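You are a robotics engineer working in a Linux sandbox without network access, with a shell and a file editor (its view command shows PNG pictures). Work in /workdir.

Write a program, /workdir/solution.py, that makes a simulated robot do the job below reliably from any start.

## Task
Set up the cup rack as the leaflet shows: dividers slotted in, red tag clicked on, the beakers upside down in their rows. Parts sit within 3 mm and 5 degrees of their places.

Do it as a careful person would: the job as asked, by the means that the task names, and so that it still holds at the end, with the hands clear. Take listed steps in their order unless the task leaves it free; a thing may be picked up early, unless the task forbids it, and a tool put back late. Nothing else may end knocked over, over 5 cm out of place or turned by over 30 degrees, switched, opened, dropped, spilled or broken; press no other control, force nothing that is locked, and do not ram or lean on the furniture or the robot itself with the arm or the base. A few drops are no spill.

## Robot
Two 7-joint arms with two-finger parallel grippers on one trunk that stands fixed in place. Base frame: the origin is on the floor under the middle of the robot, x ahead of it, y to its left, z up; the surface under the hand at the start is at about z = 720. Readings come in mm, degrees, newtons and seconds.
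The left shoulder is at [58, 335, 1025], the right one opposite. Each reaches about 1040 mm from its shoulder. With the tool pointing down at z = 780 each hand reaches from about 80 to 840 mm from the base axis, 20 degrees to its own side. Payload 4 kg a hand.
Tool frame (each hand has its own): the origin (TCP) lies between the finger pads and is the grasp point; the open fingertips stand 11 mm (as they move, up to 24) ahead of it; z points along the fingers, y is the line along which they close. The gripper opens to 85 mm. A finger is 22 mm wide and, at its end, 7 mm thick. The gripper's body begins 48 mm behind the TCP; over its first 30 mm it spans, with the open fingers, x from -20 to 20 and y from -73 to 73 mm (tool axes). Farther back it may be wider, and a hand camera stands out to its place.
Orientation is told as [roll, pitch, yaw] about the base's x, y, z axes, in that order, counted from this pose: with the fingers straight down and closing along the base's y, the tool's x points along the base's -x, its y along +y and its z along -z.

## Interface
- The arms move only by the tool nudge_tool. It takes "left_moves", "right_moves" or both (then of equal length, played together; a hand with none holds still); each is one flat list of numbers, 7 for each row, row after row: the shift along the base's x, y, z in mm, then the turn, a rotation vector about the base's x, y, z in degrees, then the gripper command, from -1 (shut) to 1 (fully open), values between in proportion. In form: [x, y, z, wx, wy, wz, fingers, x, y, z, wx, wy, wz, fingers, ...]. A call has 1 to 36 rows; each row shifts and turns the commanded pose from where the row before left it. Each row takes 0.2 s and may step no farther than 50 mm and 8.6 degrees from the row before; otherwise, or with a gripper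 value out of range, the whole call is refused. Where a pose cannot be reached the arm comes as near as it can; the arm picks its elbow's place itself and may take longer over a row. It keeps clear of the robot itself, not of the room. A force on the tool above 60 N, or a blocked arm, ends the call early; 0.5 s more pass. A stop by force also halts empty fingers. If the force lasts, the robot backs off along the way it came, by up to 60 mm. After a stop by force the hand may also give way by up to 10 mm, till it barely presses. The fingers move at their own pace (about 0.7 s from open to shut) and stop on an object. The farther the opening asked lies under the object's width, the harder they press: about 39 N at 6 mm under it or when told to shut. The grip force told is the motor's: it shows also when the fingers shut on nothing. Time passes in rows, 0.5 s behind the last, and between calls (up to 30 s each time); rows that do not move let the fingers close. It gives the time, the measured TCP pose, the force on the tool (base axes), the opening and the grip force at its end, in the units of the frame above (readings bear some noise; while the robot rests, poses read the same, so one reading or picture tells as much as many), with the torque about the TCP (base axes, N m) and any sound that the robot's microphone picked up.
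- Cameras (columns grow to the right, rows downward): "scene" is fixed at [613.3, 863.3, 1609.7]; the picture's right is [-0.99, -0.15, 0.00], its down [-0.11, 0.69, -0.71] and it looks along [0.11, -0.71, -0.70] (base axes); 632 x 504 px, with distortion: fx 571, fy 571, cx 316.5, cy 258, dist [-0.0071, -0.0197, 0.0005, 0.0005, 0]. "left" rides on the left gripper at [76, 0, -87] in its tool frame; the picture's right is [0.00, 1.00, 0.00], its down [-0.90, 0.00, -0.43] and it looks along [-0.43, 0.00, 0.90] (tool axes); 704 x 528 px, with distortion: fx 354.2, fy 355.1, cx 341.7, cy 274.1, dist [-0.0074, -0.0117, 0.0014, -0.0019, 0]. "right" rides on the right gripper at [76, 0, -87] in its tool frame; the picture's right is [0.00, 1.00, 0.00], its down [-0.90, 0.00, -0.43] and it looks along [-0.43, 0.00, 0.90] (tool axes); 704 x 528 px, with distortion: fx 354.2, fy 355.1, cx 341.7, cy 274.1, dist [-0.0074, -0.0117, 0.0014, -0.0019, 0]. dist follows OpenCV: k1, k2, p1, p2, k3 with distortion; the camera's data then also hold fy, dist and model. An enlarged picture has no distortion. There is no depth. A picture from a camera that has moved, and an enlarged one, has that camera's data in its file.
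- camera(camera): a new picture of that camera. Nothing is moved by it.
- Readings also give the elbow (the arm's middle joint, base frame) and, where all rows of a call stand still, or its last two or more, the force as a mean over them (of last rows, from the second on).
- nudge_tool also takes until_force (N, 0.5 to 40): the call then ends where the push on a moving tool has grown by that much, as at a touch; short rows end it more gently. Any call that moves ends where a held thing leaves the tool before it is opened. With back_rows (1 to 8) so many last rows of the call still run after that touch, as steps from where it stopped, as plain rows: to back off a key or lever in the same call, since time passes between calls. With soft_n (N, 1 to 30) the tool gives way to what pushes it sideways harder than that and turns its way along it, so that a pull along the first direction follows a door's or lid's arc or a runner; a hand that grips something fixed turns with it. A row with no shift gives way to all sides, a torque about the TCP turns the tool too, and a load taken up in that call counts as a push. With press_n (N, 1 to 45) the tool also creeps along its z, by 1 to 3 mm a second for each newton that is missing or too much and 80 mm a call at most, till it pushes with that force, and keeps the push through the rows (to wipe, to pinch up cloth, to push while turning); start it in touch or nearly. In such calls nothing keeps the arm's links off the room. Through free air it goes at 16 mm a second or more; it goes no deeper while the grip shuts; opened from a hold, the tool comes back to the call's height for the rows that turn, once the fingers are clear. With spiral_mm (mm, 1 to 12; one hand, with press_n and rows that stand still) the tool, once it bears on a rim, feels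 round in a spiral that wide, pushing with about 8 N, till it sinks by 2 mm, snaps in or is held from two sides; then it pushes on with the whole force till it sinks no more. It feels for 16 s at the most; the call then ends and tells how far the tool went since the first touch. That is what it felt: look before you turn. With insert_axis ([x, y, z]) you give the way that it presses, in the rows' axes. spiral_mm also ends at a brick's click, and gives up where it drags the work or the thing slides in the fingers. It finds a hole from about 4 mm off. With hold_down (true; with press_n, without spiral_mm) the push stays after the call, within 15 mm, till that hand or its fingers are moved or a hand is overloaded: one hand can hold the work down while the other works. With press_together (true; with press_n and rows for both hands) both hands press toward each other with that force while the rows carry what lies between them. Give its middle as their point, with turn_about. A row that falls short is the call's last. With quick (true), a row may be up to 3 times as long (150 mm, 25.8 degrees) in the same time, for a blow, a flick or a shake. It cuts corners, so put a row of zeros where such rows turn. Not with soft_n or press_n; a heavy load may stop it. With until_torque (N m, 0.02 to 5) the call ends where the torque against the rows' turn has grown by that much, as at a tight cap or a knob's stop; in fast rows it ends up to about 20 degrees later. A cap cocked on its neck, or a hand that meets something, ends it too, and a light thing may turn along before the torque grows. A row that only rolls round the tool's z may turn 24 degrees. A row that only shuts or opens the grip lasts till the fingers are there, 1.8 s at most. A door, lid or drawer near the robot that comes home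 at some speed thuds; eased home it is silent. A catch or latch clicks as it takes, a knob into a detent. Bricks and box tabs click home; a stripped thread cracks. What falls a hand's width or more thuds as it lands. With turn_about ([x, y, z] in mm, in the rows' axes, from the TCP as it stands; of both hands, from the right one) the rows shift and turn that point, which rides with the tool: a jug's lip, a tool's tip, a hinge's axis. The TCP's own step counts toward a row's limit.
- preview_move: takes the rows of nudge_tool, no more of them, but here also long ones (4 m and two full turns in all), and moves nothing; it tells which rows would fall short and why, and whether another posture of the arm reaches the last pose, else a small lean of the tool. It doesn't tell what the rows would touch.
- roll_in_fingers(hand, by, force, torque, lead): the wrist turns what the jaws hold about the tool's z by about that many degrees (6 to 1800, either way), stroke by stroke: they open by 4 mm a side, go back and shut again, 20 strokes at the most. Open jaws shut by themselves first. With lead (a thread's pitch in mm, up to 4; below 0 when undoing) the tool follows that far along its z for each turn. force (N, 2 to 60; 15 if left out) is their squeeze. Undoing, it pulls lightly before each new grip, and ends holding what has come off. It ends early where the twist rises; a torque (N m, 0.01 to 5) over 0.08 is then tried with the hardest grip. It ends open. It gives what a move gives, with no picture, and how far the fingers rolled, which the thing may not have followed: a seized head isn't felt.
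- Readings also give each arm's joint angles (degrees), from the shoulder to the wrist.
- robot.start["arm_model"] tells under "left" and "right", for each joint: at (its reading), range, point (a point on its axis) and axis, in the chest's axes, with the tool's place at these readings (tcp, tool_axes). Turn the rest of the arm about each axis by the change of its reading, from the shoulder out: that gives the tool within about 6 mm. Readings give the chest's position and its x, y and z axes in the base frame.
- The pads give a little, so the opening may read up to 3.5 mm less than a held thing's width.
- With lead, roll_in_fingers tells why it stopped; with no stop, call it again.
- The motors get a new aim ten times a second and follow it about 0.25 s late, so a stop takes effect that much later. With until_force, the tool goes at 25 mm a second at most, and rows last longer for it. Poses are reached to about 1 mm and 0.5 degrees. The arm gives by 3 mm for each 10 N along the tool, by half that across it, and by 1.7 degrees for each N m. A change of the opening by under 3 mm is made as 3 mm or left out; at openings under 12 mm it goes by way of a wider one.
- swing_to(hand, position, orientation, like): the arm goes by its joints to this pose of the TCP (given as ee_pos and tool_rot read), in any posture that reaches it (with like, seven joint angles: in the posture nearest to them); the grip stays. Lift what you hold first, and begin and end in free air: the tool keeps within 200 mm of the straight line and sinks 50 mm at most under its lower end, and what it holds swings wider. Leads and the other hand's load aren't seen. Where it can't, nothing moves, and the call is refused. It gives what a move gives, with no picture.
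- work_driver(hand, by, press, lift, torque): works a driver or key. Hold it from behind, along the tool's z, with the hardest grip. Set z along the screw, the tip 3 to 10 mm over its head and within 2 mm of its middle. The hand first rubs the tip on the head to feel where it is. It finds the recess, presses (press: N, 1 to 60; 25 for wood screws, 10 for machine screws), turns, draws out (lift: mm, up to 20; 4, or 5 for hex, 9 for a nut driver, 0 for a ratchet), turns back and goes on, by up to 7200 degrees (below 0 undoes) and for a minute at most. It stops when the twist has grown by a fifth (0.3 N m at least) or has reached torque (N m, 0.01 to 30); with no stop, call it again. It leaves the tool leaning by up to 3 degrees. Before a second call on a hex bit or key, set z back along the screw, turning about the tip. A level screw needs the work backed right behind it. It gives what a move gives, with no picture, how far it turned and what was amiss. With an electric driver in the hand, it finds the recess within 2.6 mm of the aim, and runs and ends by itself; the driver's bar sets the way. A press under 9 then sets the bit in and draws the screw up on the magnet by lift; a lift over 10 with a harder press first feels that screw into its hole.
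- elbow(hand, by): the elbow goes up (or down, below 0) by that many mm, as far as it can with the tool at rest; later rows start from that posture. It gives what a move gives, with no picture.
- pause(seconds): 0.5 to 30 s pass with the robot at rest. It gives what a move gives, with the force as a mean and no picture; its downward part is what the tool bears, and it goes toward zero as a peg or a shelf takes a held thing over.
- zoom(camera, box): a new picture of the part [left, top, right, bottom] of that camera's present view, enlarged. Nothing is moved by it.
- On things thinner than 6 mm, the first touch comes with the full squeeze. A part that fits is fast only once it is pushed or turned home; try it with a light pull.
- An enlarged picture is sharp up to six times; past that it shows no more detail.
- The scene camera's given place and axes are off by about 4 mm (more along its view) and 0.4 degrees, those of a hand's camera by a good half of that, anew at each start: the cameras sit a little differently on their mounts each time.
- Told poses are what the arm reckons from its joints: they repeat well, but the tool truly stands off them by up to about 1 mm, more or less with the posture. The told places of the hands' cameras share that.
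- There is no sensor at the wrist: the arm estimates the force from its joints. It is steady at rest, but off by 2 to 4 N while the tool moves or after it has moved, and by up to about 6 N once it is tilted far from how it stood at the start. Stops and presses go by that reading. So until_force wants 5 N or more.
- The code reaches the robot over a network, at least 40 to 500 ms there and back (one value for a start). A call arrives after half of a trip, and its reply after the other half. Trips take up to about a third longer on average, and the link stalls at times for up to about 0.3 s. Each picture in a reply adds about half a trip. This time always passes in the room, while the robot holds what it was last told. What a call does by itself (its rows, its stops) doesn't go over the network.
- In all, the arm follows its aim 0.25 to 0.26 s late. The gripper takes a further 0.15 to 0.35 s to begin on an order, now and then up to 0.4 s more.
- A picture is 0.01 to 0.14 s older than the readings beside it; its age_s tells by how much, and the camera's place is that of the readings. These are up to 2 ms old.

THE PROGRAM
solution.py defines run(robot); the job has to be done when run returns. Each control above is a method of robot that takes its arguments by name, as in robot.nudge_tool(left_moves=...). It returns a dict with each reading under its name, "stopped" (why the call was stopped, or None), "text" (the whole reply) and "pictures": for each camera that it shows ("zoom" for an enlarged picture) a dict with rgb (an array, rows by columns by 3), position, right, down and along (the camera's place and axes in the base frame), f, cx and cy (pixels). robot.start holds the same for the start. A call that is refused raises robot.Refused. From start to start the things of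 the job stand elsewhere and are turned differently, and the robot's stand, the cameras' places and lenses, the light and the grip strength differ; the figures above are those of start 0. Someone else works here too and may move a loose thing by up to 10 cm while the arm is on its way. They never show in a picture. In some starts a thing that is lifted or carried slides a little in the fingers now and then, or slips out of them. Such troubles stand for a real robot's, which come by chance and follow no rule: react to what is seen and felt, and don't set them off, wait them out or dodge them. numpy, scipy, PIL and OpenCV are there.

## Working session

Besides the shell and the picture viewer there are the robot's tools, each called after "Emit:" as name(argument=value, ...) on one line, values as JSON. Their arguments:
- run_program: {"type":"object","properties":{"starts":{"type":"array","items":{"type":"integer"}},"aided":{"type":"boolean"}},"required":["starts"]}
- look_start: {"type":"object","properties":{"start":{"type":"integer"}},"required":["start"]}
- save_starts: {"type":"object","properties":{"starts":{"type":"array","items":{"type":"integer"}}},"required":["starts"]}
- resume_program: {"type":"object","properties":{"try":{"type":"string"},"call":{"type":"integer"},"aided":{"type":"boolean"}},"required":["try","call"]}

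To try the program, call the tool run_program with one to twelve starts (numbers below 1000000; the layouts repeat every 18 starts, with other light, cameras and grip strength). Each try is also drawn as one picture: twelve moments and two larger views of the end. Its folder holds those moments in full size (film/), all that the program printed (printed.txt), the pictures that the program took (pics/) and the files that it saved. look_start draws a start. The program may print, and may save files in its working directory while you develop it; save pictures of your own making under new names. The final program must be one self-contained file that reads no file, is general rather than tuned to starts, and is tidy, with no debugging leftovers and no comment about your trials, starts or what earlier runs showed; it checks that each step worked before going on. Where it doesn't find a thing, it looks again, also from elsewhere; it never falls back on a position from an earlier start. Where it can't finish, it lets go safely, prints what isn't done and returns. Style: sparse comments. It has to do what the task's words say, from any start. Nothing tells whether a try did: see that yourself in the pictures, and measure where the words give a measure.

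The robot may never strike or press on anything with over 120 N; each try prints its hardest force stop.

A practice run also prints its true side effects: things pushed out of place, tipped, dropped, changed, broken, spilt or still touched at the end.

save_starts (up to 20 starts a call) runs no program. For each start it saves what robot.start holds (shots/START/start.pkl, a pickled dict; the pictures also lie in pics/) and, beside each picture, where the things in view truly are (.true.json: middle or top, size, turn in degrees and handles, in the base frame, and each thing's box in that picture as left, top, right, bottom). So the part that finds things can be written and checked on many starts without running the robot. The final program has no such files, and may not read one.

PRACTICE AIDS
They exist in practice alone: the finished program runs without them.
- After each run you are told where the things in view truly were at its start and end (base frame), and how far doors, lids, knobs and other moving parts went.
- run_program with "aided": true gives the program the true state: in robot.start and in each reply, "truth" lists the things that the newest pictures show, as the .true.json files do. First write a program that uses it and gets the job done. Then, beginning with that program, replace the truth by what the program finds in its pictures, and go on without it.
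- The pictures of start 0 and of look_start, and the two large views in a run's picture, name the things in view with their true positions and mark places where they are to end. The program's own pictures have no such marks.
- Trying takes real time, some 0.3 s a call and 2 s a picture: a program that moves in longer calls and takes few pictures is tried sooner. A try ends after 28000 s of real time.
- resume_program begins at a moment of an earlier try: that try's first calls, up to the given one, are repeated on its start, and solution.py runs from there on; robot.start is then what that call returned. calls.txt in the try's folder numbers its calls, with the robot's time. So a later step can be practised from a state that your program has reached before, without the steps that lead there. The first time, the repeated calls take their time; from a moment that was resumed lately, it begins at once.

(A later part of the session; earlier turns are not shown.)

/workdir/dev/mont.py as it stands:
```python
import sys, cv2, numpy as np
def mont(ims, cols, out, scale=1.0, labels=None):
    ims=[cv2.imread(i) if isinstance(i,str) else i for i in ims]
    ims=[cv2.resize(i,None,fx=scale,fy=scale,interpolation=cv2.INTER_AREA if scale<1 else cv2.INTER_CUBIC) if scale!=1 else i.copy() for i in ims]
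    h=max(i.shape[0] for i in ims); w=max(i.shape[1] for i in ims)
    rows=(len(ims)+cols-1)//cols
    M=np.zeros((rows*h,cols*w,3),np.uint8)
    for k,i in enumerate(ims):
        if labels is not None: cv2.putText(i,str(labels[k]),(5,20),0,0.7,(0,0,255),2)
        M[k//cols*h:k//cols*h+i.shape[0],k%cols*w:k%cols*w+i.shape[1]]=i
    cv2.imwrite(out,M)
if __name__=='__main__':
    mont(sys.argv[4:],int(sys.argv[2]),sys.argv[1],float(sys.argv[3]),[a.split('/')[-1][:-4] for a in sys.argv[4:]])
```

```bash
cd /workdir; grep -n "" runs/024_start0/log.txt | sed -n '60,200p' | cut -c1-250 | sed 's/q \[.*\] *{/{/' 
```

```text
60:  #47 94.8 move left 2 rows to [760.9  46.7 847.3] off [ 0.2  0.8 -0.2] 0.27 w 19.9 F [ 1.3 -2.3  0.4] q [ -4.  81. -68.  29.  29.  74.  73.]   
61:  rack [726.63, 33.69, 719.21] ypr [-90.16, -0.18, 0.1] share 0.91
62:  rack [726.42, 32.25, 719.62] ypr [-90.16, 0.01, -0.04] share 0.94
63:seated back long divider [0.25, 0.05, 0.57] ypr [0.1, -0.02, 0.49] share 0.74
64:CHECKPOINT 49
65:  #50 100.5 move right 13 rows to [ 508.3 -335.1  980. ] off [-0.8 -1.   0. ] 0.26 w 85.3 F [1.  1.5 2.1] q [  2.  16.   4. 102.  -2.  52.   2.]   
66:  #51 104.5 move left 17 rows to [710.5 369.9 847.3] off [-0.5  0.   0.6] 0.49 w 19.9 F [ 0.5 -0.4  0. ] q [-21.  51. -31.  75.  30.  46. -12.]   
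67:take long left cost 5.1 [716.8, 369.42, 747.02] ypr [-4.08, 0.0, 0.0] -> [716.06, 369.15, 747.06] ypr [-4.12, 0.0, 0.0] share 1.00 hold [-6.34, 0.0, 30.67] ypr [0.0, -15.0, 180.0] 3
68:  #53 105.7 move left 1 rows to [709.7 369.6 807.7] off [-0.6 -0.  -0.3] 0.36 w 19.9 F [-0.9  0.3 -0.8] q [-20.  53. -29.  77.  32.  41. -13.]   
69:  #54 107.5 move left 6 rows to [709.7 369.6 777.7] off [-0.1  0.1 -0.2] 0.36 w 19.9 F [0.2 2.9 1.2] {'until_force': 8}  
70:  #55 108.9 move left 1 rows to [709.7 369.6 777.7] off [-0.1 -0.1  0.1] 0.36 w 3.1 F [0.5 2.2 1.4] q [-19.  56. -27.  78.  32.  38. -14.]   
71:  gripped at 108.9
72:  #56 110.2 move left 3 rows to [709.7 369.6 792.7] off [-0.   0.8  0.6] 0.41 w 2.7 F [1.3 1.9 0.1] {'until_force': 25}  
73:  #57 111.7 move left 4 rows to [708.4 344.4 837.7] off [-0.2  0.9  0. ] 0.40 w 2.7 F [-0.2  1.2 -0.8] q [-20.  52. -33.  76.  32.  45.  -8.]   
74:DROP front long divider 1.153437166908784 [714.65, 344.3, 806.97] ypr [-10.77, -0.1, 0.19]
75:  #58 112.9 move left 1 rows to [708.4 344.4 837.7] off [-0.3  0.6  0. ] 0.40 w 14.7 F [-0.3  0.8 -0.5] q [-20.  52. -33.  76.  32.  45.  -8.]   
76:  #59 114.1 move left 1 rows to [708.4 344.4 837.7] off [-0.3  0.6  0.1] 0.40 w 0.0 F [-0.2  0.7 -0.5] q [-20.  52. -33.  76.  32.  45.  -8.]   
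77:TROUBLE front long divider: artificial drop
78:CHECKPOINT 59
79:  #60 115.5 move left 1 rows to [708.4 344.4 837.7] off [-0.3  0.6  0. ] 0.40 w 19.9 F [-0.1  0.8 -0.5] q [-20.  52. -33.  76.  32.  45.  -8.]   
80:  #61 116.7 move left 3 rows to [708.4 344.4 867.7] off [-0.1  0.6  1. ] 0.40 w 19.9 F [ 2.6  0.5 -2.3] q [-20.  50. -34.  74.  30.  49.  -7.]   
81:  #62 117.6 move left 1 rows to [708.4 344.4 877.7] off [-0.9  0.4 -0.1] 0.40 w 19.9 F [ 0.   0.7 -1.1] q [-20.  49. -34.  74.  29.  50.  -6.]   
82:  #63 119.7 move left 7 rows to [679.4  55.  986. ] off [-0.3  1.3  0.2] 0.10 w 85.3 F [ 0.8  1.6 -0.1] q [  9.  48. -37.  54.  30.  71. -15.]   
83:rack [726.41, 33.73, 719.12] ypr [-90.2, -0.17, 0.24]
84:  #65 122.9 move left 7 rows to [ 683.7  326.9 1024.7] off [-0.8  1.3  0.4] 0.50 w 85.3 F [ 0.2  0.8 -0.8] q [-17.  38. -34.  65.  23.  68. -14.]   
85:  divider shares [np.float64(0.96), np.float64(0.67), np.float64(0.98)]
86:noted [('short', 744, 247, 747), ('short', 750, 324, 747), ('short', 747, 286, 747)]
87:  #67 126.7 move left 4 rows to [746.8 343.3 914.7] off [-0.1  0.6  0.3] 0.36 w 85.3 F [-0.3 -0.2  1.7] q [-16.  48. -30.  66.  29.  53. -17.]   
88:  study long [714.63, 343.69, 747.52] ypr [177.88, 3.89, -36.06] vote 1.06 eye [ 788.   346.6 1024.7]
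89:  #69 133.6 move right 16 rows to [445.  339.3 909.5] off [ 0.1 -1.2  0.9] 0.17 w 85.3 F [2.6 1.5 0.6] q [ 76.  49.  15.  74.  25.  23. -46.]   
90:  study long [718.84, 342.67, 740.41] ypr [178.01, 0.27, 142.02] vote 0.90 eye [ 439.6  341.8 1022.5]
91:     [717.69, 342.38, 742.11] ypr [177.85, 0.2, -35.37] [(np.float64(0.98), np.float64(8.1)), (np.float64(0.98), np.float64(0.2))]
92:  #71 138.9 move left 6 rows to [610.6 342.3 913.4] off [-0.7  1.1  0.8] 0.55 w 85.3 F [0.5 0.8 1.4] q [-21.  29. -27. 105.  31.  26. -26.]   
93:  study long [716.44, 342.87, 743.78] ypr [178.19, 0.45, -37.3] vote 0.96 eye [ 638.4  345.6 1027.8]
94:     [717.21, 342.9, 743.79] ypr [177.86, -0.1, -35.23] [(np.float64(0.98), np.float64(13.6)), (np.float64(0.98), np.float64(0.3))]
95:found long [717.21, 342.9, 743.79] ypr [177.86, -0.1, -35.23] stray mouth 87.99769901155277
96:  #73 155.8 move right 16 rows to [ 508.3 -335.1  980. ] off [-0.4  0.3 -0.2] 0.24 w 85.3 F [0.9 1.9 1.9] q [  1.  16.   3. 102.  -1.  52.   2.]   
97:  #74 158.2 move left 8 rows to [653.6 297.  874.6] off [0.4 0.6 0.1] 0.22 w 20.4 F [ 0.2  0.7 -0.1] q [ 18.  46.  -7.  83.  52.  60. -46.]   
98:take long left cost 12.8 [717.21, 342.9, 743.79] ypr [177.86, -0.1, -35.23] -> [717.24, 343.53, 743.8] ypr [177.91, -0.1, -35.23] share 1.00 hold [57.53, 0.0, 43.88] ypr [180.0, -15.12, 180.0] 3.0
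99:  #76 159.5 move left 2 rows to [655.  303.3 804.1] off [0.1 0.3 0.4] 0.30 w 20.4 F [ 0.3  2.6 -0.1] q [ 18.  53.  -5.  85.  56.  53. -54.]   
100:  #77 161.5 move left 7 rows to [659.2 321.  778.8] off [-0.2  0.4 -0.1] 0.21 w 20.4 F [ 0.2  0.3 -0.4] {'until_force': 8}  
101:  #78 162.8 move left 1 rows to [659.2 321.  778.8] off [ 0.1 -3.6  0.4] 0.95 w 7.6 F [ 0.5 -2.2  0.9] q [ 17.  55.  -4.  86.  58.  50. -55.]   
102:  gripped at 162.8
103:  #79 165.8 move left 11 rows to [658.9 320.3 829.7] off [ 0.5 -0.2  0.4] 0.44 w 5.2 F [ 2.4  0.5 -4.3] {'until_force': 25}  
104:  #80 169.0 move left 11 rows to [ 658.8  319.7 1057.3] off [0.2 0.5 0.4] 0.21 w 2.7 F [1.3 0.4 0.4] q [ 12.  35. -12.  69.  46.  78. -26.]   
105:  #81 170.7 move right 1 rows to [ 508.3 -335.1  980. ] off [ 0.1 -0.9 -0.2] 0.24 w 85.3 F [-0.3  1.7  2.1] q [  1.  16.   3. 102.  -1.  52.   2.]   
106:hand over [560.56, 13.49, 1030.41] ypr [84.68, 13.24, -30.52] [-51.82, 0.0, 24.32] ypr [0.0, -45.0, 180.0]
107:  #82 176.5 move left 19 rows to [ 541.4   79.6 1053.9] off [-0.4  1.2  0.5] 0.20 w 2.7 F [-0.2  0.3 -1.1] q [-33.  24. -67. 105.  13.  26.  63.]   
108:  #83 180.2 move right 15 rows to [ 490.9  -97.5 1160.8] off [-1.3 -0.9  0.6] 0.44 w 85.3 F [1.8 1.4 1.6] q [  3.   0. -10.  99. -32.  51. 102.]   
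109:  in the air [7.8, 2.83, 0.96] ypr [-0.21, 2.05, 0.68] 1.0
110:  #86 186.8 move right 4 rows to [ 522.5  -42.2 1097.1] off [-1.2 -1.3  0.7] 0.62 w 32.3 F [1.2 1.9 2.8] {'until_force': 8}  
111:  #87 189.6 move right 10 rows to [ 541.6  -20.1 1061.3] off [-1.1 -1.3  0.4] 0.34 w 32.3 F [0.1 2.2 2.4] {'until_force': 8}  
112:  #88 190.8 move right 1 rows to [ 541.6  -20.1 1061.3] off [-1.  -1.4  0.4] 0.34 w 0.0 F [0.2 2.2 2.4] q [ 13.  15. -14. 101. -24.  30.  90.]   
113:TROUBLE front long divider: the fingers did not close on it
114:CHECKPOINT 88
115:  #89 192.0 move left 1 rows to [ 541.4   79.6 1053.9] off [0.3 0.8 0.5] 0.19 w 20.8 F [-0.9 -0.2 -0.5] q [-33.  24. -66. 105.  13.  26.  63.]   heard: thud
116:  #90 193.2 move left 3 rows to [ 527.    84.7 1079.7] off [-0.   0.5  0.1] 0.14 w 20.8 F [-0.1 -0.7 -0.7] q [-39.  22. -72. 104.  10.  30.  64.]   
117:  #91 194.0 move left 1 rows to [ 527.    84.7 1089.7] off [-0.   1.1  0.3] 0.19 w 20.8 F [-0.2 -1.2 -1.4] q [-40.  21. -74. 103.   9.  32.  65.]   
118:  #92 198.4 move left 17 rows to [480.6 488.8 980. ] off [-0.2  0.7 -0.9] 0.42 w 20.8 F [ 0.1 -0.9 -0.1] q [-41.  18. -25. 101.  10.  53.  -8.]   
119:  #93 202.3 move right 15 rows to [681.1   8.7 985.9] off [-1.4 -1.9  0.4] 0.38 w 85.3 F [1.  1.2 1.6] q [ 34.  48.  16.  46. -13.  72.   6.]   
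120:rack [726.75, 32.64, 718.98] ypr [-90.18, -0.12, 0.04]
121:  #95 206.3 move left 7 rows to [ 683.7  326.9 1024.7] off [0.7 1.7 0.2] 0.32 w 85.3 F [ 1.1 -0.3  0.1] q [-14.  37. -29.  64.  20.  68. -12.]   
122:  divider shares [np.float64(0.56), np.float64(1.0)]
123:noted [('short', 729, 317, 747)]
124:  #97 211.5 move right 10 rows to [ 612.7 -141.3  910.7] off [-1.4 -1.2  1.4] 0.39 w 85.3 F [-0.4  0.6  3.1] q [ 12.  31.   1.  97. -27.  34.  45.]   
125:  study long [553.19, -2.53, 780.02] ypr [-65.65, -22.77, 135.22] vote 0.71 eye [ 643.1 -131.4 1019.6]
126:  #99 216.6 move left 9 rows to [527.5 153.6 908.9] off [ 0.9  0.1 -0.2] 0.34 w 85.3 F [0.2 0.4 0. ] q [-12.  27. -37. 114.  26.  20.  -7.]   
127:  study long [560.45, -40.18, 727.88] ypr [-71.94, 1.6, 106.81] vote 0.56 eye [ 552.   139.  1022.9]
128:     [560.09, -42.43, 719.64] ypr [-71.44, 0.6, 90.49] [(np.float64(0.85), np.float64(20.6)), (np.float64(0.85), np.float64(7.3))]
129:  #101 230.0 move left 15 rows to [ 297.3 -154.2  913.8] off [ 0.7  0.3 -1.6] 0.51 w 85.3 F [-1.1  1.  -0.9] q [ 72.  34. -14.  98.  52.  53. -84.]   
130:  study long [559.9, -42.27, 722.11] ypr [108.53, -0.05, 90.24] vote 0.58 eye [ 301.4 -184.9 1025.5]
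131:     [560.35, -41.71, 719.17] ypr [108.69, 0.12, -88.39] [(np.float64(0.85), np.float64(28.9)), (np.float64(0.85), np.float64(10.1))]
132:found long [560.35, -41.71, 721.5] ypr [108.69, 0.0, -90.0] stray mouth 18.693311070306645
133:  #103 246.3 move left 11 rows to [620.3  55.9 985.7] off [ 0.9  0.  -1.6] 0.49 w 85.3 F [0.4 0.5 0.3] q [ 11.  38. -28.  70.  21.  62. -13.]   
134:  #105 250.6 move left 8 rows to [702.  383.4 903.7] off [ 1.2 -0.3 -2. ] 0.45 w 85.3 F [-0.3  0.5  0.2] q [-16.  42. -19.  78.  19.  44. -13.]   
135:  study short [703.5, 385.24, 798.09] ypr [178.75, 0.17, 50.09] vote 2.09 eye [ 743.9  389.9 1011.3]
136:  #107 256.1 move right 10 rows to [532.8 293.8 896.7] off [ 0.1 -3.   1.4] 0.36 w 85.3 F [1.5 0.2 1.6] q [ 57.  48.   4.  86. -35.  -5.  29.]   
137:  study short [695.15, 384.53, 737.84] ypr [178.46, 1.89, -93.54] vote 1.59 eye [ 521.6  275.8 1008.8]
138:     [695.32, 383.44, 743.8] ypr [178.66, 0.16, 94.26] [(np.float64(0.62), np.float64(0.3)), (np.float64(0.62), np.float64(0.2))]
139:  #109 267.6 move left 7 rows to [658.7 138.5 904.3] off [ 1.2  0.3 -2. ] 0.61 w 85.3 F [-0.1 -0.1 -0.2] q [ 33.  45.   2.  75.  36.  57. -60.]   
140:  study short [697.46, 384.66, 739.88] ypr [178.77, 0.48, -91.77] vote 1.52 eye [ 692.1  111.4 1011.6]
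141:     [697.02, 383.64, 743.03] ypr [178.68, 0.4, 92.73] [(np.float64(0.64), np.float64(0.4)), (np.float64(0.64), np.float64(0.3))]
142:  #111 283.3 move left 12 rows to [730.2 466.9 918.6] off [ 0.9 -0.6 -2.2] 0.38 w 85.3 F [-1.3 -1.8 -0.4] q [-12.  58.  -5.  37.   6.  82. -41.]   
143:  study short [702.4, 384.02, 740.54] ypr [-1.4, -0.29, -90.51] vote 1.56 eye [ 774.1  520.9 1011.7]
144:     [699.7, 384.26, 741.24] ypr [-1.33, -0.14, 89.44] [(np.float64(0.64), np.float64(0.4)), (np.float64(0.87), np.float64(0.3))]
145:found short [699.7, 384.26, 741.24] ypr [-1.33, -0.14, 89.44] stray mouth 88.66641439789363
146:  #113 304.4 move left 6 rows to [727.5 380.9 903.7] off [ 1.8  0.  -0.9] 0.40 w 85.3 F [1.  1.2 0.5] q [-12.  44. -15.  72.  15.  47. -10.]   
147:  study short [729.99, 282.61, 759.95] ypr [-177.48, 1.86, 6.74] vote 0.43 eye [ 770.3  385.4 1012.7]
148:  #115 308.8 move right 5 rows to [650.5 150.7 895.6] off [-1.4 -0.6  1.3] 0.39 w 85.3 F [1.7 0.1 2. ] q [ 47.  48.  17.  75. -36.  25.  31.]   
149:  study short [729.77, 277.34, 744.59] ypr [-178.47, 0.17, -175.0] vote 0.68 eye [ 657.5  155.6 1008.9]
150:     [730.11, 276.94, 745.9] ypr [-178.49, 0.06, 4.41] [(np.float64(0.93), np.float64(4.4)), (np.float64(0.93), np.float64(0.1))]
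151:found short [730.11, 276.94, 745.86] ypr [-178.49, 0.0, 0.0]  mouth -87.6762577639841
152:  #117 318.2 move right 10 rows to [546.3  -0.2 845. ] off [-1.2 -1.5  1. ] 0.51 w 55.2 F [-0.2  2.7  4.6] q [38. 48.  8. 72. -8. 61. 80.]   
153:take long right cost 9.0 [560.35, -41.71, 721.5] ypr [108.69, 0.0, -90.0] -> [560.5, -42.14, 721.34] ypr [108.68, 0.0, -90.0] share 0.84 hold [43.83, -21.17, 0.0] ypr [-0.0, 0.0, -90.0] 42.0
154:  #119 319.4 move right 2 rows to [546.5  -0.6 772.5] off [-0.7 -0.9  0.7] 0.54 w 55.2 F [-0.7  0.9  2.9] q [37. 53.  7. 75. -8. 52. 80.]   
155:  #120 322.2 move right 7 rows to [546.5  -0.6 741.3] off [-1.3 -2.3  0.8] 0.52 w 55.2 F [-0.8  3.3  3.1] {'until_force': 8}  
156:  #121 323.4 move right 1 rows to [546.5  -0.6 741.3] off [-1.3 -2.3  1.1] 0.52 w 42.0 F [-0.7  3.3  3.2] q [37. 56.  6. 76. -8. 49. 80.]   
157:  gripped at 323.4
158:  #122 326.2 move right 11 rows to [546.5  -0.6 792.5] off [-0.9 -2.   1.6] 0.52 w 42.0 F [0.5 1.6 1.2] {'until_force': 25}  
159:  #123 328.8 move right 10 rows to [ 546.3   -0.2 1006.7] off [-0.7 -2.2  1.6] 0.52 w 42.0 F [-0.2  0.1  0.8] q [38. 40.  9. 55. -6. 85. 78.]   
160:  #124 331.2 move left 8 rows to [447.4 559.9 980. ] off [ 1.2  0.3 -2.2] 0.63 w 85.3 F [1.5 0.5 0.8] q [-41.  17. -12. 101.   4.  52.  -3.]   
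161:hand over [560.7, 13.06, 1014.54] ypr [-9.34, -16.87, -40.83] [-6.34, 0.0, 30.67] ypr [0.0, -15.0, 180.0]
162:  #125 337.7 move right 20 rows to [ 593.7   -7.2 1041.3] off [-0.2 -3.3  0.4] 0.21 w 42.0 F [-0.3  1.4  2.7] q [ 18.  25.   8.  97. -69.  46.  32.]   
163:  #126 340.6 move left 11 rows to [ 505.7  125.6 1116.1] off [ 2.5 -0.8 -1.7] 0.30 w 85.3 F [-0.2  1.  -0.4] q [-37.  11. -41. 107. -52.  49.  38.]   
164:  in the air [0.69, 0.53, 0.06] ypr [-0.22, 0.03, -0.11] 0.7387862796833773
165:  #129 345.3 move left 4 rows to [ 536.6   63.6 1063.1] off [ 1.1 -0.2 -1.5] 0.43 w 31.9 F [0.6 0.5 0.6] {'until_force': 8}  
166:  #130 347.9 move left 10 rows to [ 552.6   31.2 1034.4] off [ 1.5  0.7 -2.4] 0.41 w 31.9 F [-0.1 -0.8 -1. ] {'until_force': 8}  
167:  #131 349.3 move left 1 rows to [ 552.6   31.2 1034.4] off [ 1.3 -0.3 -1.5] 0.24 w 2.7 F [-1.2 -2.3  1.4] q [-19.  27. -42. 107. -52.  24.  39.]   
168:  #132 350.6 move right 1 rows to [ 593.7   -7.2 1041.3] off [ 0.3 -3.4  0.5] 0.25 w 64.9 F [2.2 0.5 1.6] q [ 18.  26.   7.  98. -70.  46.  33.]   
169:  #133 352.4 move right 6 rows to [ 574.6  -50.  1078.8] off [-0.3 -2.7 -0.1] 0.25 w 64.9 F [1.7 1.2 4.4] q [ 14.  20.   9.  99. -65.  52.  30.]   
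170:  #134 353.4 move right 2 rows to [ 555.5  -92.8 1116.2] off [-0.6 -3.2  0.4] 0.25 w 64.9 F [ 1.6 -0.1  2. ] q [ 11.  14.  11.  99. -61.  59.  28.]   
171:  #135 356.6 move right 8 rows to [ 508.3 -335.1  980. ] off [-0.9 -1.7 -0.6] 0.22 w 64.9 F [ 0.6 -0.1 -0.3] q [ 19.  16.  26. 103. -10.  53.  11.]   
172:  #136 361.3 move left 20 rows to [693.4  38.1 860.1] off [ 2.   1.5 -2.1] 0.42 w 2.7 F [-0.5 -0.2  0.8] q [ 11.  62. -22.  44.   5.  71.  68.]   
173:  side view (array([527.5,  41.1, 899.8]), np.float64(4.2)) now False 11.7
174:  #137 365.7 move right 13 rows to [527.5  41.1 899.8] off [-0.7 -3.7  1. ] 0.24 w 84.8 F [2.  2.2 3.3] q [ 71.  36.  31. 121. -17. -19. -12.]   
175:  #138 366.6 move right 1 rows to [527.5  41.1 899.8] off [ 0.1 -0.6 -0.6] 0.31 w 84.8 F [0.2 1.7 3.8] q [ 71.  36.  31. 120. -18. -18. -12.]   
176:  rack [726.62, 33.81, 718.93] ypr [-90.23, -0.15, 0.11] share 0.86
177:  rack [726.49, 32.1, 719.16] ypr [-90.17, 0.03, -0.05] share 0.82
178:  held [-1.31, 1.44, 0.47] ypr [-0.18, -0.22, 0.3] share 0.65 views 2
179:  #141 372.1 move left 3 rows to [692.1  37.8 827.4] off [ 2.4  0.8 -1.9] 0.47 w 2.7 F [-0.1  0.  -0.9] q [ 11.  64. -21.  44.   5.  68.  68.]   
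180:  #142 372.9 move left 1 rows to [690.3  37.3 827.4] off [ 2.3  1.3 -2.1] 0.47 w 2.7 F [ 0.   0.3 -1.4] q [ 11.  64. -21.  45.   5.  68.  68.]   
181:  #143 376.0 move left 11 rows to [690.3  37.3 773.4] off [2.4 1.7 3.3] 0.75 w 2.7 F [1.  0.9 2.1] {'until_force': 8} stopped in row 11 (left hand): the force on the tool changed by as much as was asked; the
182:  height 1.306206886400787
183:  #144 377.1 move left 2 rows to [692.7  39.  767.4] off [0.5 0.1 8.9] 0.16 w 2.7 F [-2.9  2.6 12.7] {'until_force': 18}  
184:  #145 378.1 move left 2 rows to [692.7  39.  774.8] off [0.5 0.  1.5] 0.16 w 2.7 F [0.8 0.9 3.6] q [ 10.  67. -22.  48.   5.  62.  69.]   
185:  #146 379.3 move left 1 rows to [692.7  39.  774.8] off [-0.6 -0.3 -0.6] 0.41 w 19.9 F [ 0.1  0.1 -0.2] q [ 11.  67. -21.  48.   6.  62.  69.]   
186:  #147 380.5 move left 3 rows to [693.1  39.1 804.8] off [-0.4 -0.8 -0.8] 0.41 w 19.9 F [ 0.6 -1.   0.2] q [ 11.  65. -22.  47.   5.  65.  68.]   
187:  #148 382.1 move left 1 rows to [693.1  39.1 848. ] off [-0.7 -0.2 -1.5] 0.41 w 19.9 F [ 0.7 -1.2  0.3] q [ 11.  62. -22.  44.   5.  70.  68.]   
188:  rack [726.66, 33.81, 719.08] ypr [-90.21, -0.16, 0.13] share 0.82
189:  rack [726.24, 32.16, 719.42] ypr [-90.31, -0.08, -0.12] share 0.89
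190:seated front long divider [-0.1, 0.94, 0.24] ypr [-0.28, -0.05, 0.55] share 0.63
191:CHECKPOINT 150
192:  #151 390.8 move left 12 rows to [699.7 384.8 845.5] off [-0.4 -1.7 -0.1] 0.27 w 54.8 F [ 0.6 -0.3  1.1] q [-4. 56.  3. 54. -4. 70.  8.]   
193:take short left cost 2.6 [699.7, 384.26, 741.24] ypr [-1.33, -0.14, 89.44] -> [704.24, 384.74, 741.57] ypr [-1.31, -0.14, 89.44] share 0.54 hold [0.03, 14.19, 0.0] ypr [-0.14, 0.0, 90.0] 42.0
194:  #153 392.8 move left 2 rows to [699.7 384.7 785.4] off [-0.3 -1.7 -0.7] 0.53 w 54.8 F [ 0.8 -0.7  0.3] q [-4. 60.  3. 57. -4. 64.  8.]   
195:  #154 394.8 move left 7 rows to [699.7 384.4 754.2] off [ 0.1 -0.1 -0.8] 0.53 w 54.8 F [ 0.2 -0.8  1.5] {'until_force': 8}  
196:  #155 396.0 move left 1 rows to [699.7 384.4 754.2] off [ 0.1 -0.1 -0.5] 0.53 w 42.0 F [ 0.  -0.8  2. ] q [-4. 62.  3. 58. -4. 61.  9.]   
197:  gripped at 396.0
198:  #156 398.9 move left 11 rows to [699.7 384.4 805.4] off [-0.  -0.2  0.5] 0.44 w 42.0 F [ 2.4 -0.2 -0.8] {'until_force': 25}  
199:  #157 400.5 move left 5 rows to [699.7 384.4 929.4] off [ 0.2 -0.1  0.2] 0.53 w 42.0 F [ 1.8 -1.1 -0.4] q [-4. 52.  3. 45. -3. 83.  8.]   
200:  #158 404.0 move right 13 rows to [ 508.3 -335.1  980. ] off [-0.2 -0.5 -0.2] 0.30 w 84.8 F [-1.3  1.   1.6] q [ 16.  16.  23. 102.  -9.  53.   9.]   
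```

```bash
cd /workdir; ls runs/024_start0/fit_0[6-9]*.jpg runs/024_start0/fit_1[0-5]*.jpg | tr '\n' ' '; python3 dev/mont.py /tmp/m.png 3 0.8 runs/024_start0/fit_068.jpg runs/024_start0/fit_075.jpg runs/024_start0/fit_084.jpg runs/024_start0/fit_085.jpg runs/024_start0/fit_096.jpg runs/024_start0/fit_100.jpg
```

```text
runs/024_start0/fit_064.jpg runs/024_start0/fit_066.jpg runs/024_start0/fit_068.jpg runs/024_start0/fit_070.jpg runs/024_start0/fit_072.jpg runs/024_start0/fit_075.jpg runs/024_start0/fit_084.jpg runs/024_start0/fit_085.jpg runs/024_start0/fit_094.jpg runs/024_start0/fit_096.jpg runs/024_start0/fit_098.jpg runs/024_start0/fit_100.jpg runs/024_start0/fit_102.jpg runs/024_start0/fit_106.jpg runs/024_start0/fit_108.jpg runs/024_start0/fit_110.jpg runs/024_start0/fit_112.jpg runs/024_start0/fit_114.jpg runs/024_start0/fit_116.jpg runs/024_start0/fit_118.jpg runs/024_start0/fit_127.jpg runs/024_start0/fit_128.jpg runs/024_start0/fit_139.jpg runs/024_start0/fit_140.jpg runs/024_start0/fit_149.jpg runs/024_start0/fit_150.jpg runs/024_start0/fit_152.jpg 
```

View /tmp/m.png

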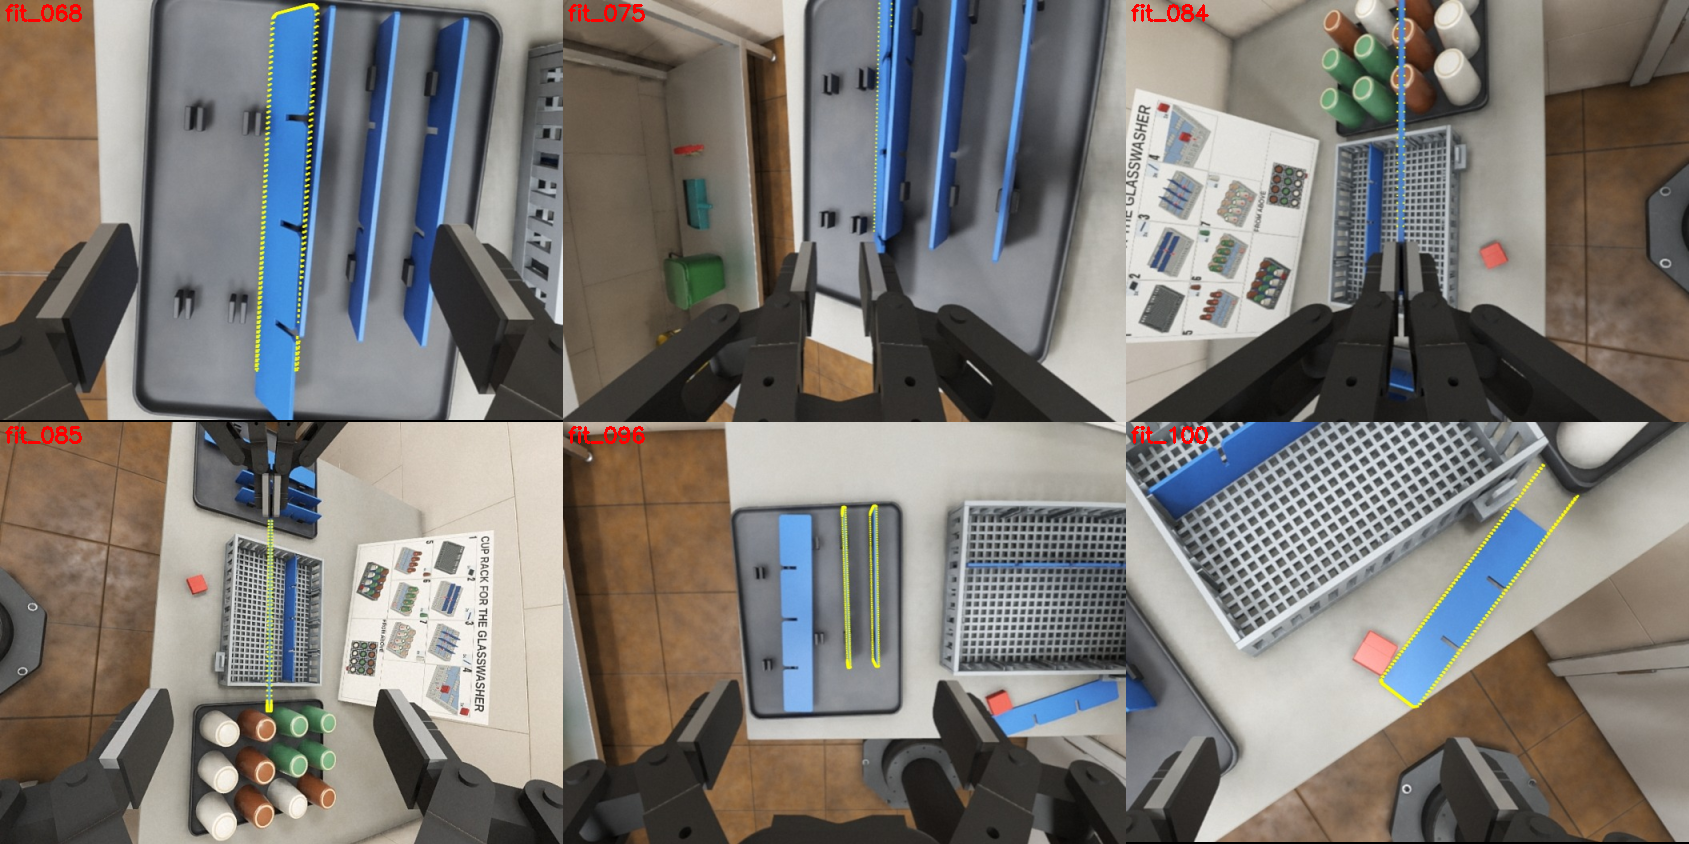

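```bash
cd /workdir; f(){ awk -v a=$2 -v b=$3 '/^  #/{n=substr($1,2)+0} n>=a&&n<=b' runs/$1/log.txt | sed 's/np.float64//g; s/ off \[[^]]*\] [0-9.]*//; s/ F \[[^]]*\]//' | cut -c1-200; }; f 024_start7 112 168 | grep -v "study\|^     \["; echo; f 024_start4 76 86 | grep -v "study\|^     \["
```

```text
  #113 301.6 move right 16 rows to [ 831.5 -260.8  892.7] w 84.7 q [ 11.  60.  20.  40. -20.  63.   9.]   
  #115 315.2 move right 14 rows to [ 677.3 -460.5  885.5] w 84.7 q [-38.  41. -21.  97. -43.  21.  73.]   
  #117 330.0 move right 8 rows to [ 712.2 -263.7  888.9] w 84.7 q [ 18.  40.  21.  87. -25.  32.  19.]   
found short [814.21, -262.39, 745.68] ypr [-45.77, 0.0, -0.0]  mouth 165.51298783968338
  #119 352.4 move right 15 rows to [ 763.  -192.7  848.1] w 54.9 q [19. 70.  8. 24.  7. 86. 97.]   
take long right cost 6.7 [781.17, -237.47, 768.93] ypr [-66.89, -0.06, 89.11] -> [782.88, -238.13, 769.8] ypr [-66.99, -0.06, 89.11] share 0.97 hold [-48.08, 15.6, 0.0] ypr [-165.06, 0.0, -90.0] 42.0
  #121 353.6 move right 1 rows to [ 764.7 -193.5  815.3] w 55.3 q [19. 71.  8. 27.  8. 81. 96.]   
  #122 354.5 move right 1 rows to [ 764.7 -193.5  815.3] w 54.9 q [19. 71.  8. 28.  8. 80. 96.]   
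  #123 357.4 move right 7 rows to [ 764.4 -194.1  784.2] w 54.9 q [19. 72.  8. 31.  8. 76. 95.] {'until_force': 8}  
  #124 359.0 move right 1 rows to [ 764.4 -194.1  784.2] w 42.0 q [19. 72.  8. 31.  8. 76. 95.]   
  gripped at 359.0
  #125 361.9 move right 11 rows to [ 764.3 -193.8  835.4] w 42.0 q [19. 70.  8. 27.  8. 83. 96.] {'until_force': 25}  
  #126 364.4 move right 9 rows to [ 717.5 -207.6 1013.4] w 42.0 q [ 19.  56.   7.  24.   9.  98. 100.]   
  #127 367.4 move left 9 rows to [384.2 149.1 920. ] w 85.0 q [ 31.  11.   2. 121.  -1.  38.   2.]   
hand over [503.54, -178.45, 1016.77] ypr [167.46, 25.97, 34.4] [6.34, -0.0, 30.67] ypr [180.0, -15.0, 180.0]
  #128 375.1 move right 27 rows to [ 540.  -196.  1045.4] w 42.0 q [-10.  25.   7. 100. -60.  73.  53.]   
  #129 377.6 move left 9 rows to [ 432.5  -72.2 1115.1] w 85.0 q [ 31.   4. -10. 113. -44.  16.  12.]   
  in the air [0.03, -2.41, -0.04] ypr [0.31, -0.31, -0.85] 0.9576059850374065
  #132 382.5 move left 4 rows to [ 469.9 -128.2 1062.5] w 32.5 q [ 32.  17. -15. 108. -48.   6.  17.] {'until_force': 8}  
  #133 385.2 move left 10 rows to [ 491.  -158.1 1034.2] w 32.5 q [ 32.  24. -18. 104. -47.   2.  18.] {'until_force': 8}  
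  #134 386.7 move left 1 rows to [ 491.  -158.1 1034.2] w 3.1 q [ 33.  23. -16. 104. -47.   2.  17.]   
  #135 388.2 move right 1 rows to [ 540.  -196.  1045.4] w 65.5 q [-10.  25.   7. 100. -60.  73.  53.]   
  #136 390.1 move right 6 rows to [ 529.  -242.6 1081.6] w 65.5 q [-15.  22.   9.  96. -56.  82.  51.]   
  #137 391.3 move right 2 rows to [ 517.9 -289.2 1117.8] w 65.5 q [-20.  22.  10.  90. -54.  90.  49.]   
  #138 394.5 move right 12 rows to [ 285.1 -725.   980. ] w 65.5 q [-31.  19.  40. 102. -17.  54.  18.]   
  #139 395.5 move right 1 rows to [ 285.1 -725.   980. ] w 65.5 q [-31.  19.  40. 102. -17.  54.  18.]   
hand over [503.54, -178.45, 949.98] ypr [-109.96, -33.9, 0.52] [88.57, -0.0, 21.74] ypr [180.0, -53.0, 180.0]
  #141 405.1 move left 37 rows to [ 509.8 -167.4  978. ] w 2.8 q [ 54.  51.  39.  48. -49.  86. -95.]   
  #142 405.9 move left 1 rows to [ 509.8 -167.4  978. ] w 2.8 q [ 54.  51.  39.  49. -48.  85. -95.]   
  #143 410.1 move right 17 rows to [ 467.2 -275.8 1140.3] w 85.0 q [ -1.   8.   7.  84. -20.  84.  80.]   
  in the air [2.17, 1.97, 4.77] ypr [0.68, 1.18, 0.57] 1.0
  #146 414.8 move right 4 rows to [ 479.5 -252.1 1063.2] w 31.8 q [ -0.  11.   5.  95. -22.  70.  84.] {'until_force': 8}  
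  #147 417.5 move right 10 rows to [ 485.  -237.  1019.9] w 31.8 q [  1.  14.   4. 100. -24.  62.  85.] {'until_force': 8}  
  #148 418.4 move right 1 rows to [ 485.  -237.  1019.9] w 31.8 q [  2.  14.   4. 100. -23.  62.  83.] {'until_force': 8}  
  #149 419.9 move right 1 rows to [ 485.  -237.  1019.9] w 3.1 q [  2.  14.   4. 100. -23.  62.  83.]   
  #150 421.2 move left 1 rows to [ 509.8 -167.4  978. ] w 30.1 q [ 54.  51.  39.  49. -48.  85. -95.]   
  #151 423.2 move left 6 rows to [ 515.9 -148.7 1034.7] w 30.1 q [ 51.  48.  39.  43. -47.  93. -98.]   
  #152 424.4 move left 2 rows to [ 522.  -130.  1091.4] w 30.1 q [  46.   48.   38.   31.  -47.  102. -102.]   
  #153 428.8 move left 17 rows to [ 366.9  159.1 1150. ] w 30.1 q [63. -4. 32. 92.  2. 81. -1.]   
  #154 429.9 move left 1 rows to [ 366.9  159.1 1150. ] w 30.1 q [63. -4. 32. 92.  2. 81. -1.]   
hand over [550.38, -334.6, 1037.78] ypr [-131.25, -16.17, 32.38] [-6.34, 0.0, 30.67] ypr [0.0, -15.0, 180.0]
  #155 434.5 move right 12 rows to [ 489.4 -386.9 1079.9] w 2.8 q [-14.  -3.  16. 120. -51.  44. 132.]   
  #156 438.7 move left 17 rows to [ 537.  -222.9 1153.4] w 85.0 q [ 42.  37.  14.  51. -45.  67. 106.]   
  in the air [-5.88, 0.99, -4.37] ypr [0.13, -2.15, 0.59] 1.0
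  #159 443.6 move left 4 rows to [ 550.3 -279.  1086.2] w 31.8 q [ 43.  45.  10.  50. -48.  59. 110.] {'until_force': 8}  
  #160 446.2 move left 10 rows to [ 552.9 -312.6 1054.6] w 31.8 q [ 45.  50.  11.  46. -49.  57. 109.] {'until_force': 8}  
  #161 447.7 move left 1 rows to [ 552.9 -312.6 1054.6] w 3.1 q [ 45.  50.  11.  46. -49.  57. 109.]   
  #162 449.2 move right 1 rows to [ 489.4 -386.9 1079.9] w 30.1 q [-14.  -3.  16. 120. -51.  44. 131.]   
  #163 451.1 move right 6 rows to [ 450.1 -402.2 1122.6] w 30.1 q [-17.  -9.  18. 117. -43.  53. 125.]   
  #164 452.2 move right 2 rows to [ 410.8 -417.5 1165.3] w 30.1 q [-17. -15.  23. 112. -37.  62. 121.]   
  #165 456.4 move right 17 rows to [ 285.1 -725.   980. ] w 30.1 q [-43.  17.  23. 101.  -9.  54.   9.]   
TROUBLE front long divider: no arm can bring it there
CHECKPOINT 165
  #167 467.2 move left 51 rows to [ 552.9 -312.6  800.3] w 3.1 q [ 41.  62.  -1.  62. -60.  35. 135.] {'until_force': 6} stopped in row 11 (left hand): the force on the tool changed by as much as was 
  #168 468.5 move left 1 rows to [ 553.7 -314.   835. ] w 19.9 q [ 41.  62.  -1.  62. -60.  35. 135.]   

  #76 166.0 move right 32 rows to [ 362.2  -31.  1084.9] w 85.3 q [ -85.   13. -136.  124.   30.   22.  -26.]   
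  #78 172.8 move left 20 rows to [569.6 215.6 895.9] w 85.3 q [-142.  -27. -147.  120.  -70.   10.   58.]   
  #80 177.4 move left 9 rows to [756.1 252.  903. ] w 85.3 q [-155.  -53. -133.   65.  -46.   58.   27.]   
  #82 184.2 move left 3 rows to [690.9 313.8 845.1] w 55.1 q [-163.  -60. -135.   58.  -39.   75.   40.]   
take long left cost 7.1 [732.55, 300.09, 769.91] ypr [-18.28, -0.26, 90.06] -> [733.34, 301.46, 769.86] ypr [-18.49, -0.26, 90.06] share 0.95 hold [-43.82, 4.2, 0.0] ypr [-0.26, 0.0, 90.0] 42.0
  #84 186.1 move left 1 rows to [691.8 315.3 803.9] w 55.1 q [-163.  -62. -137.   60.  -39.   71.   40.]   
  #85 188.0 move left 7 rows to [691.8 315.4 772.7] w 55.1 q [-163.  -63. -137.   60.  -40.   70.   41.] {'until_force': 8} stopped in row 7 (left hand): the force on the tool changed by as much as wa
TROUBLE back long divider: the left hand did not arrive (stopped in row 7 (left hand): the force on the tool changed by as much as was asked; the commanded pose now lies on the row's line, as far alon
CHECKPOINT 85
  #86 189.3 move left 1 rows to [691.  313.9 787.6] w 65.2 q [-164.  -63. -137.   60.  -40.   69.   41.]   
```

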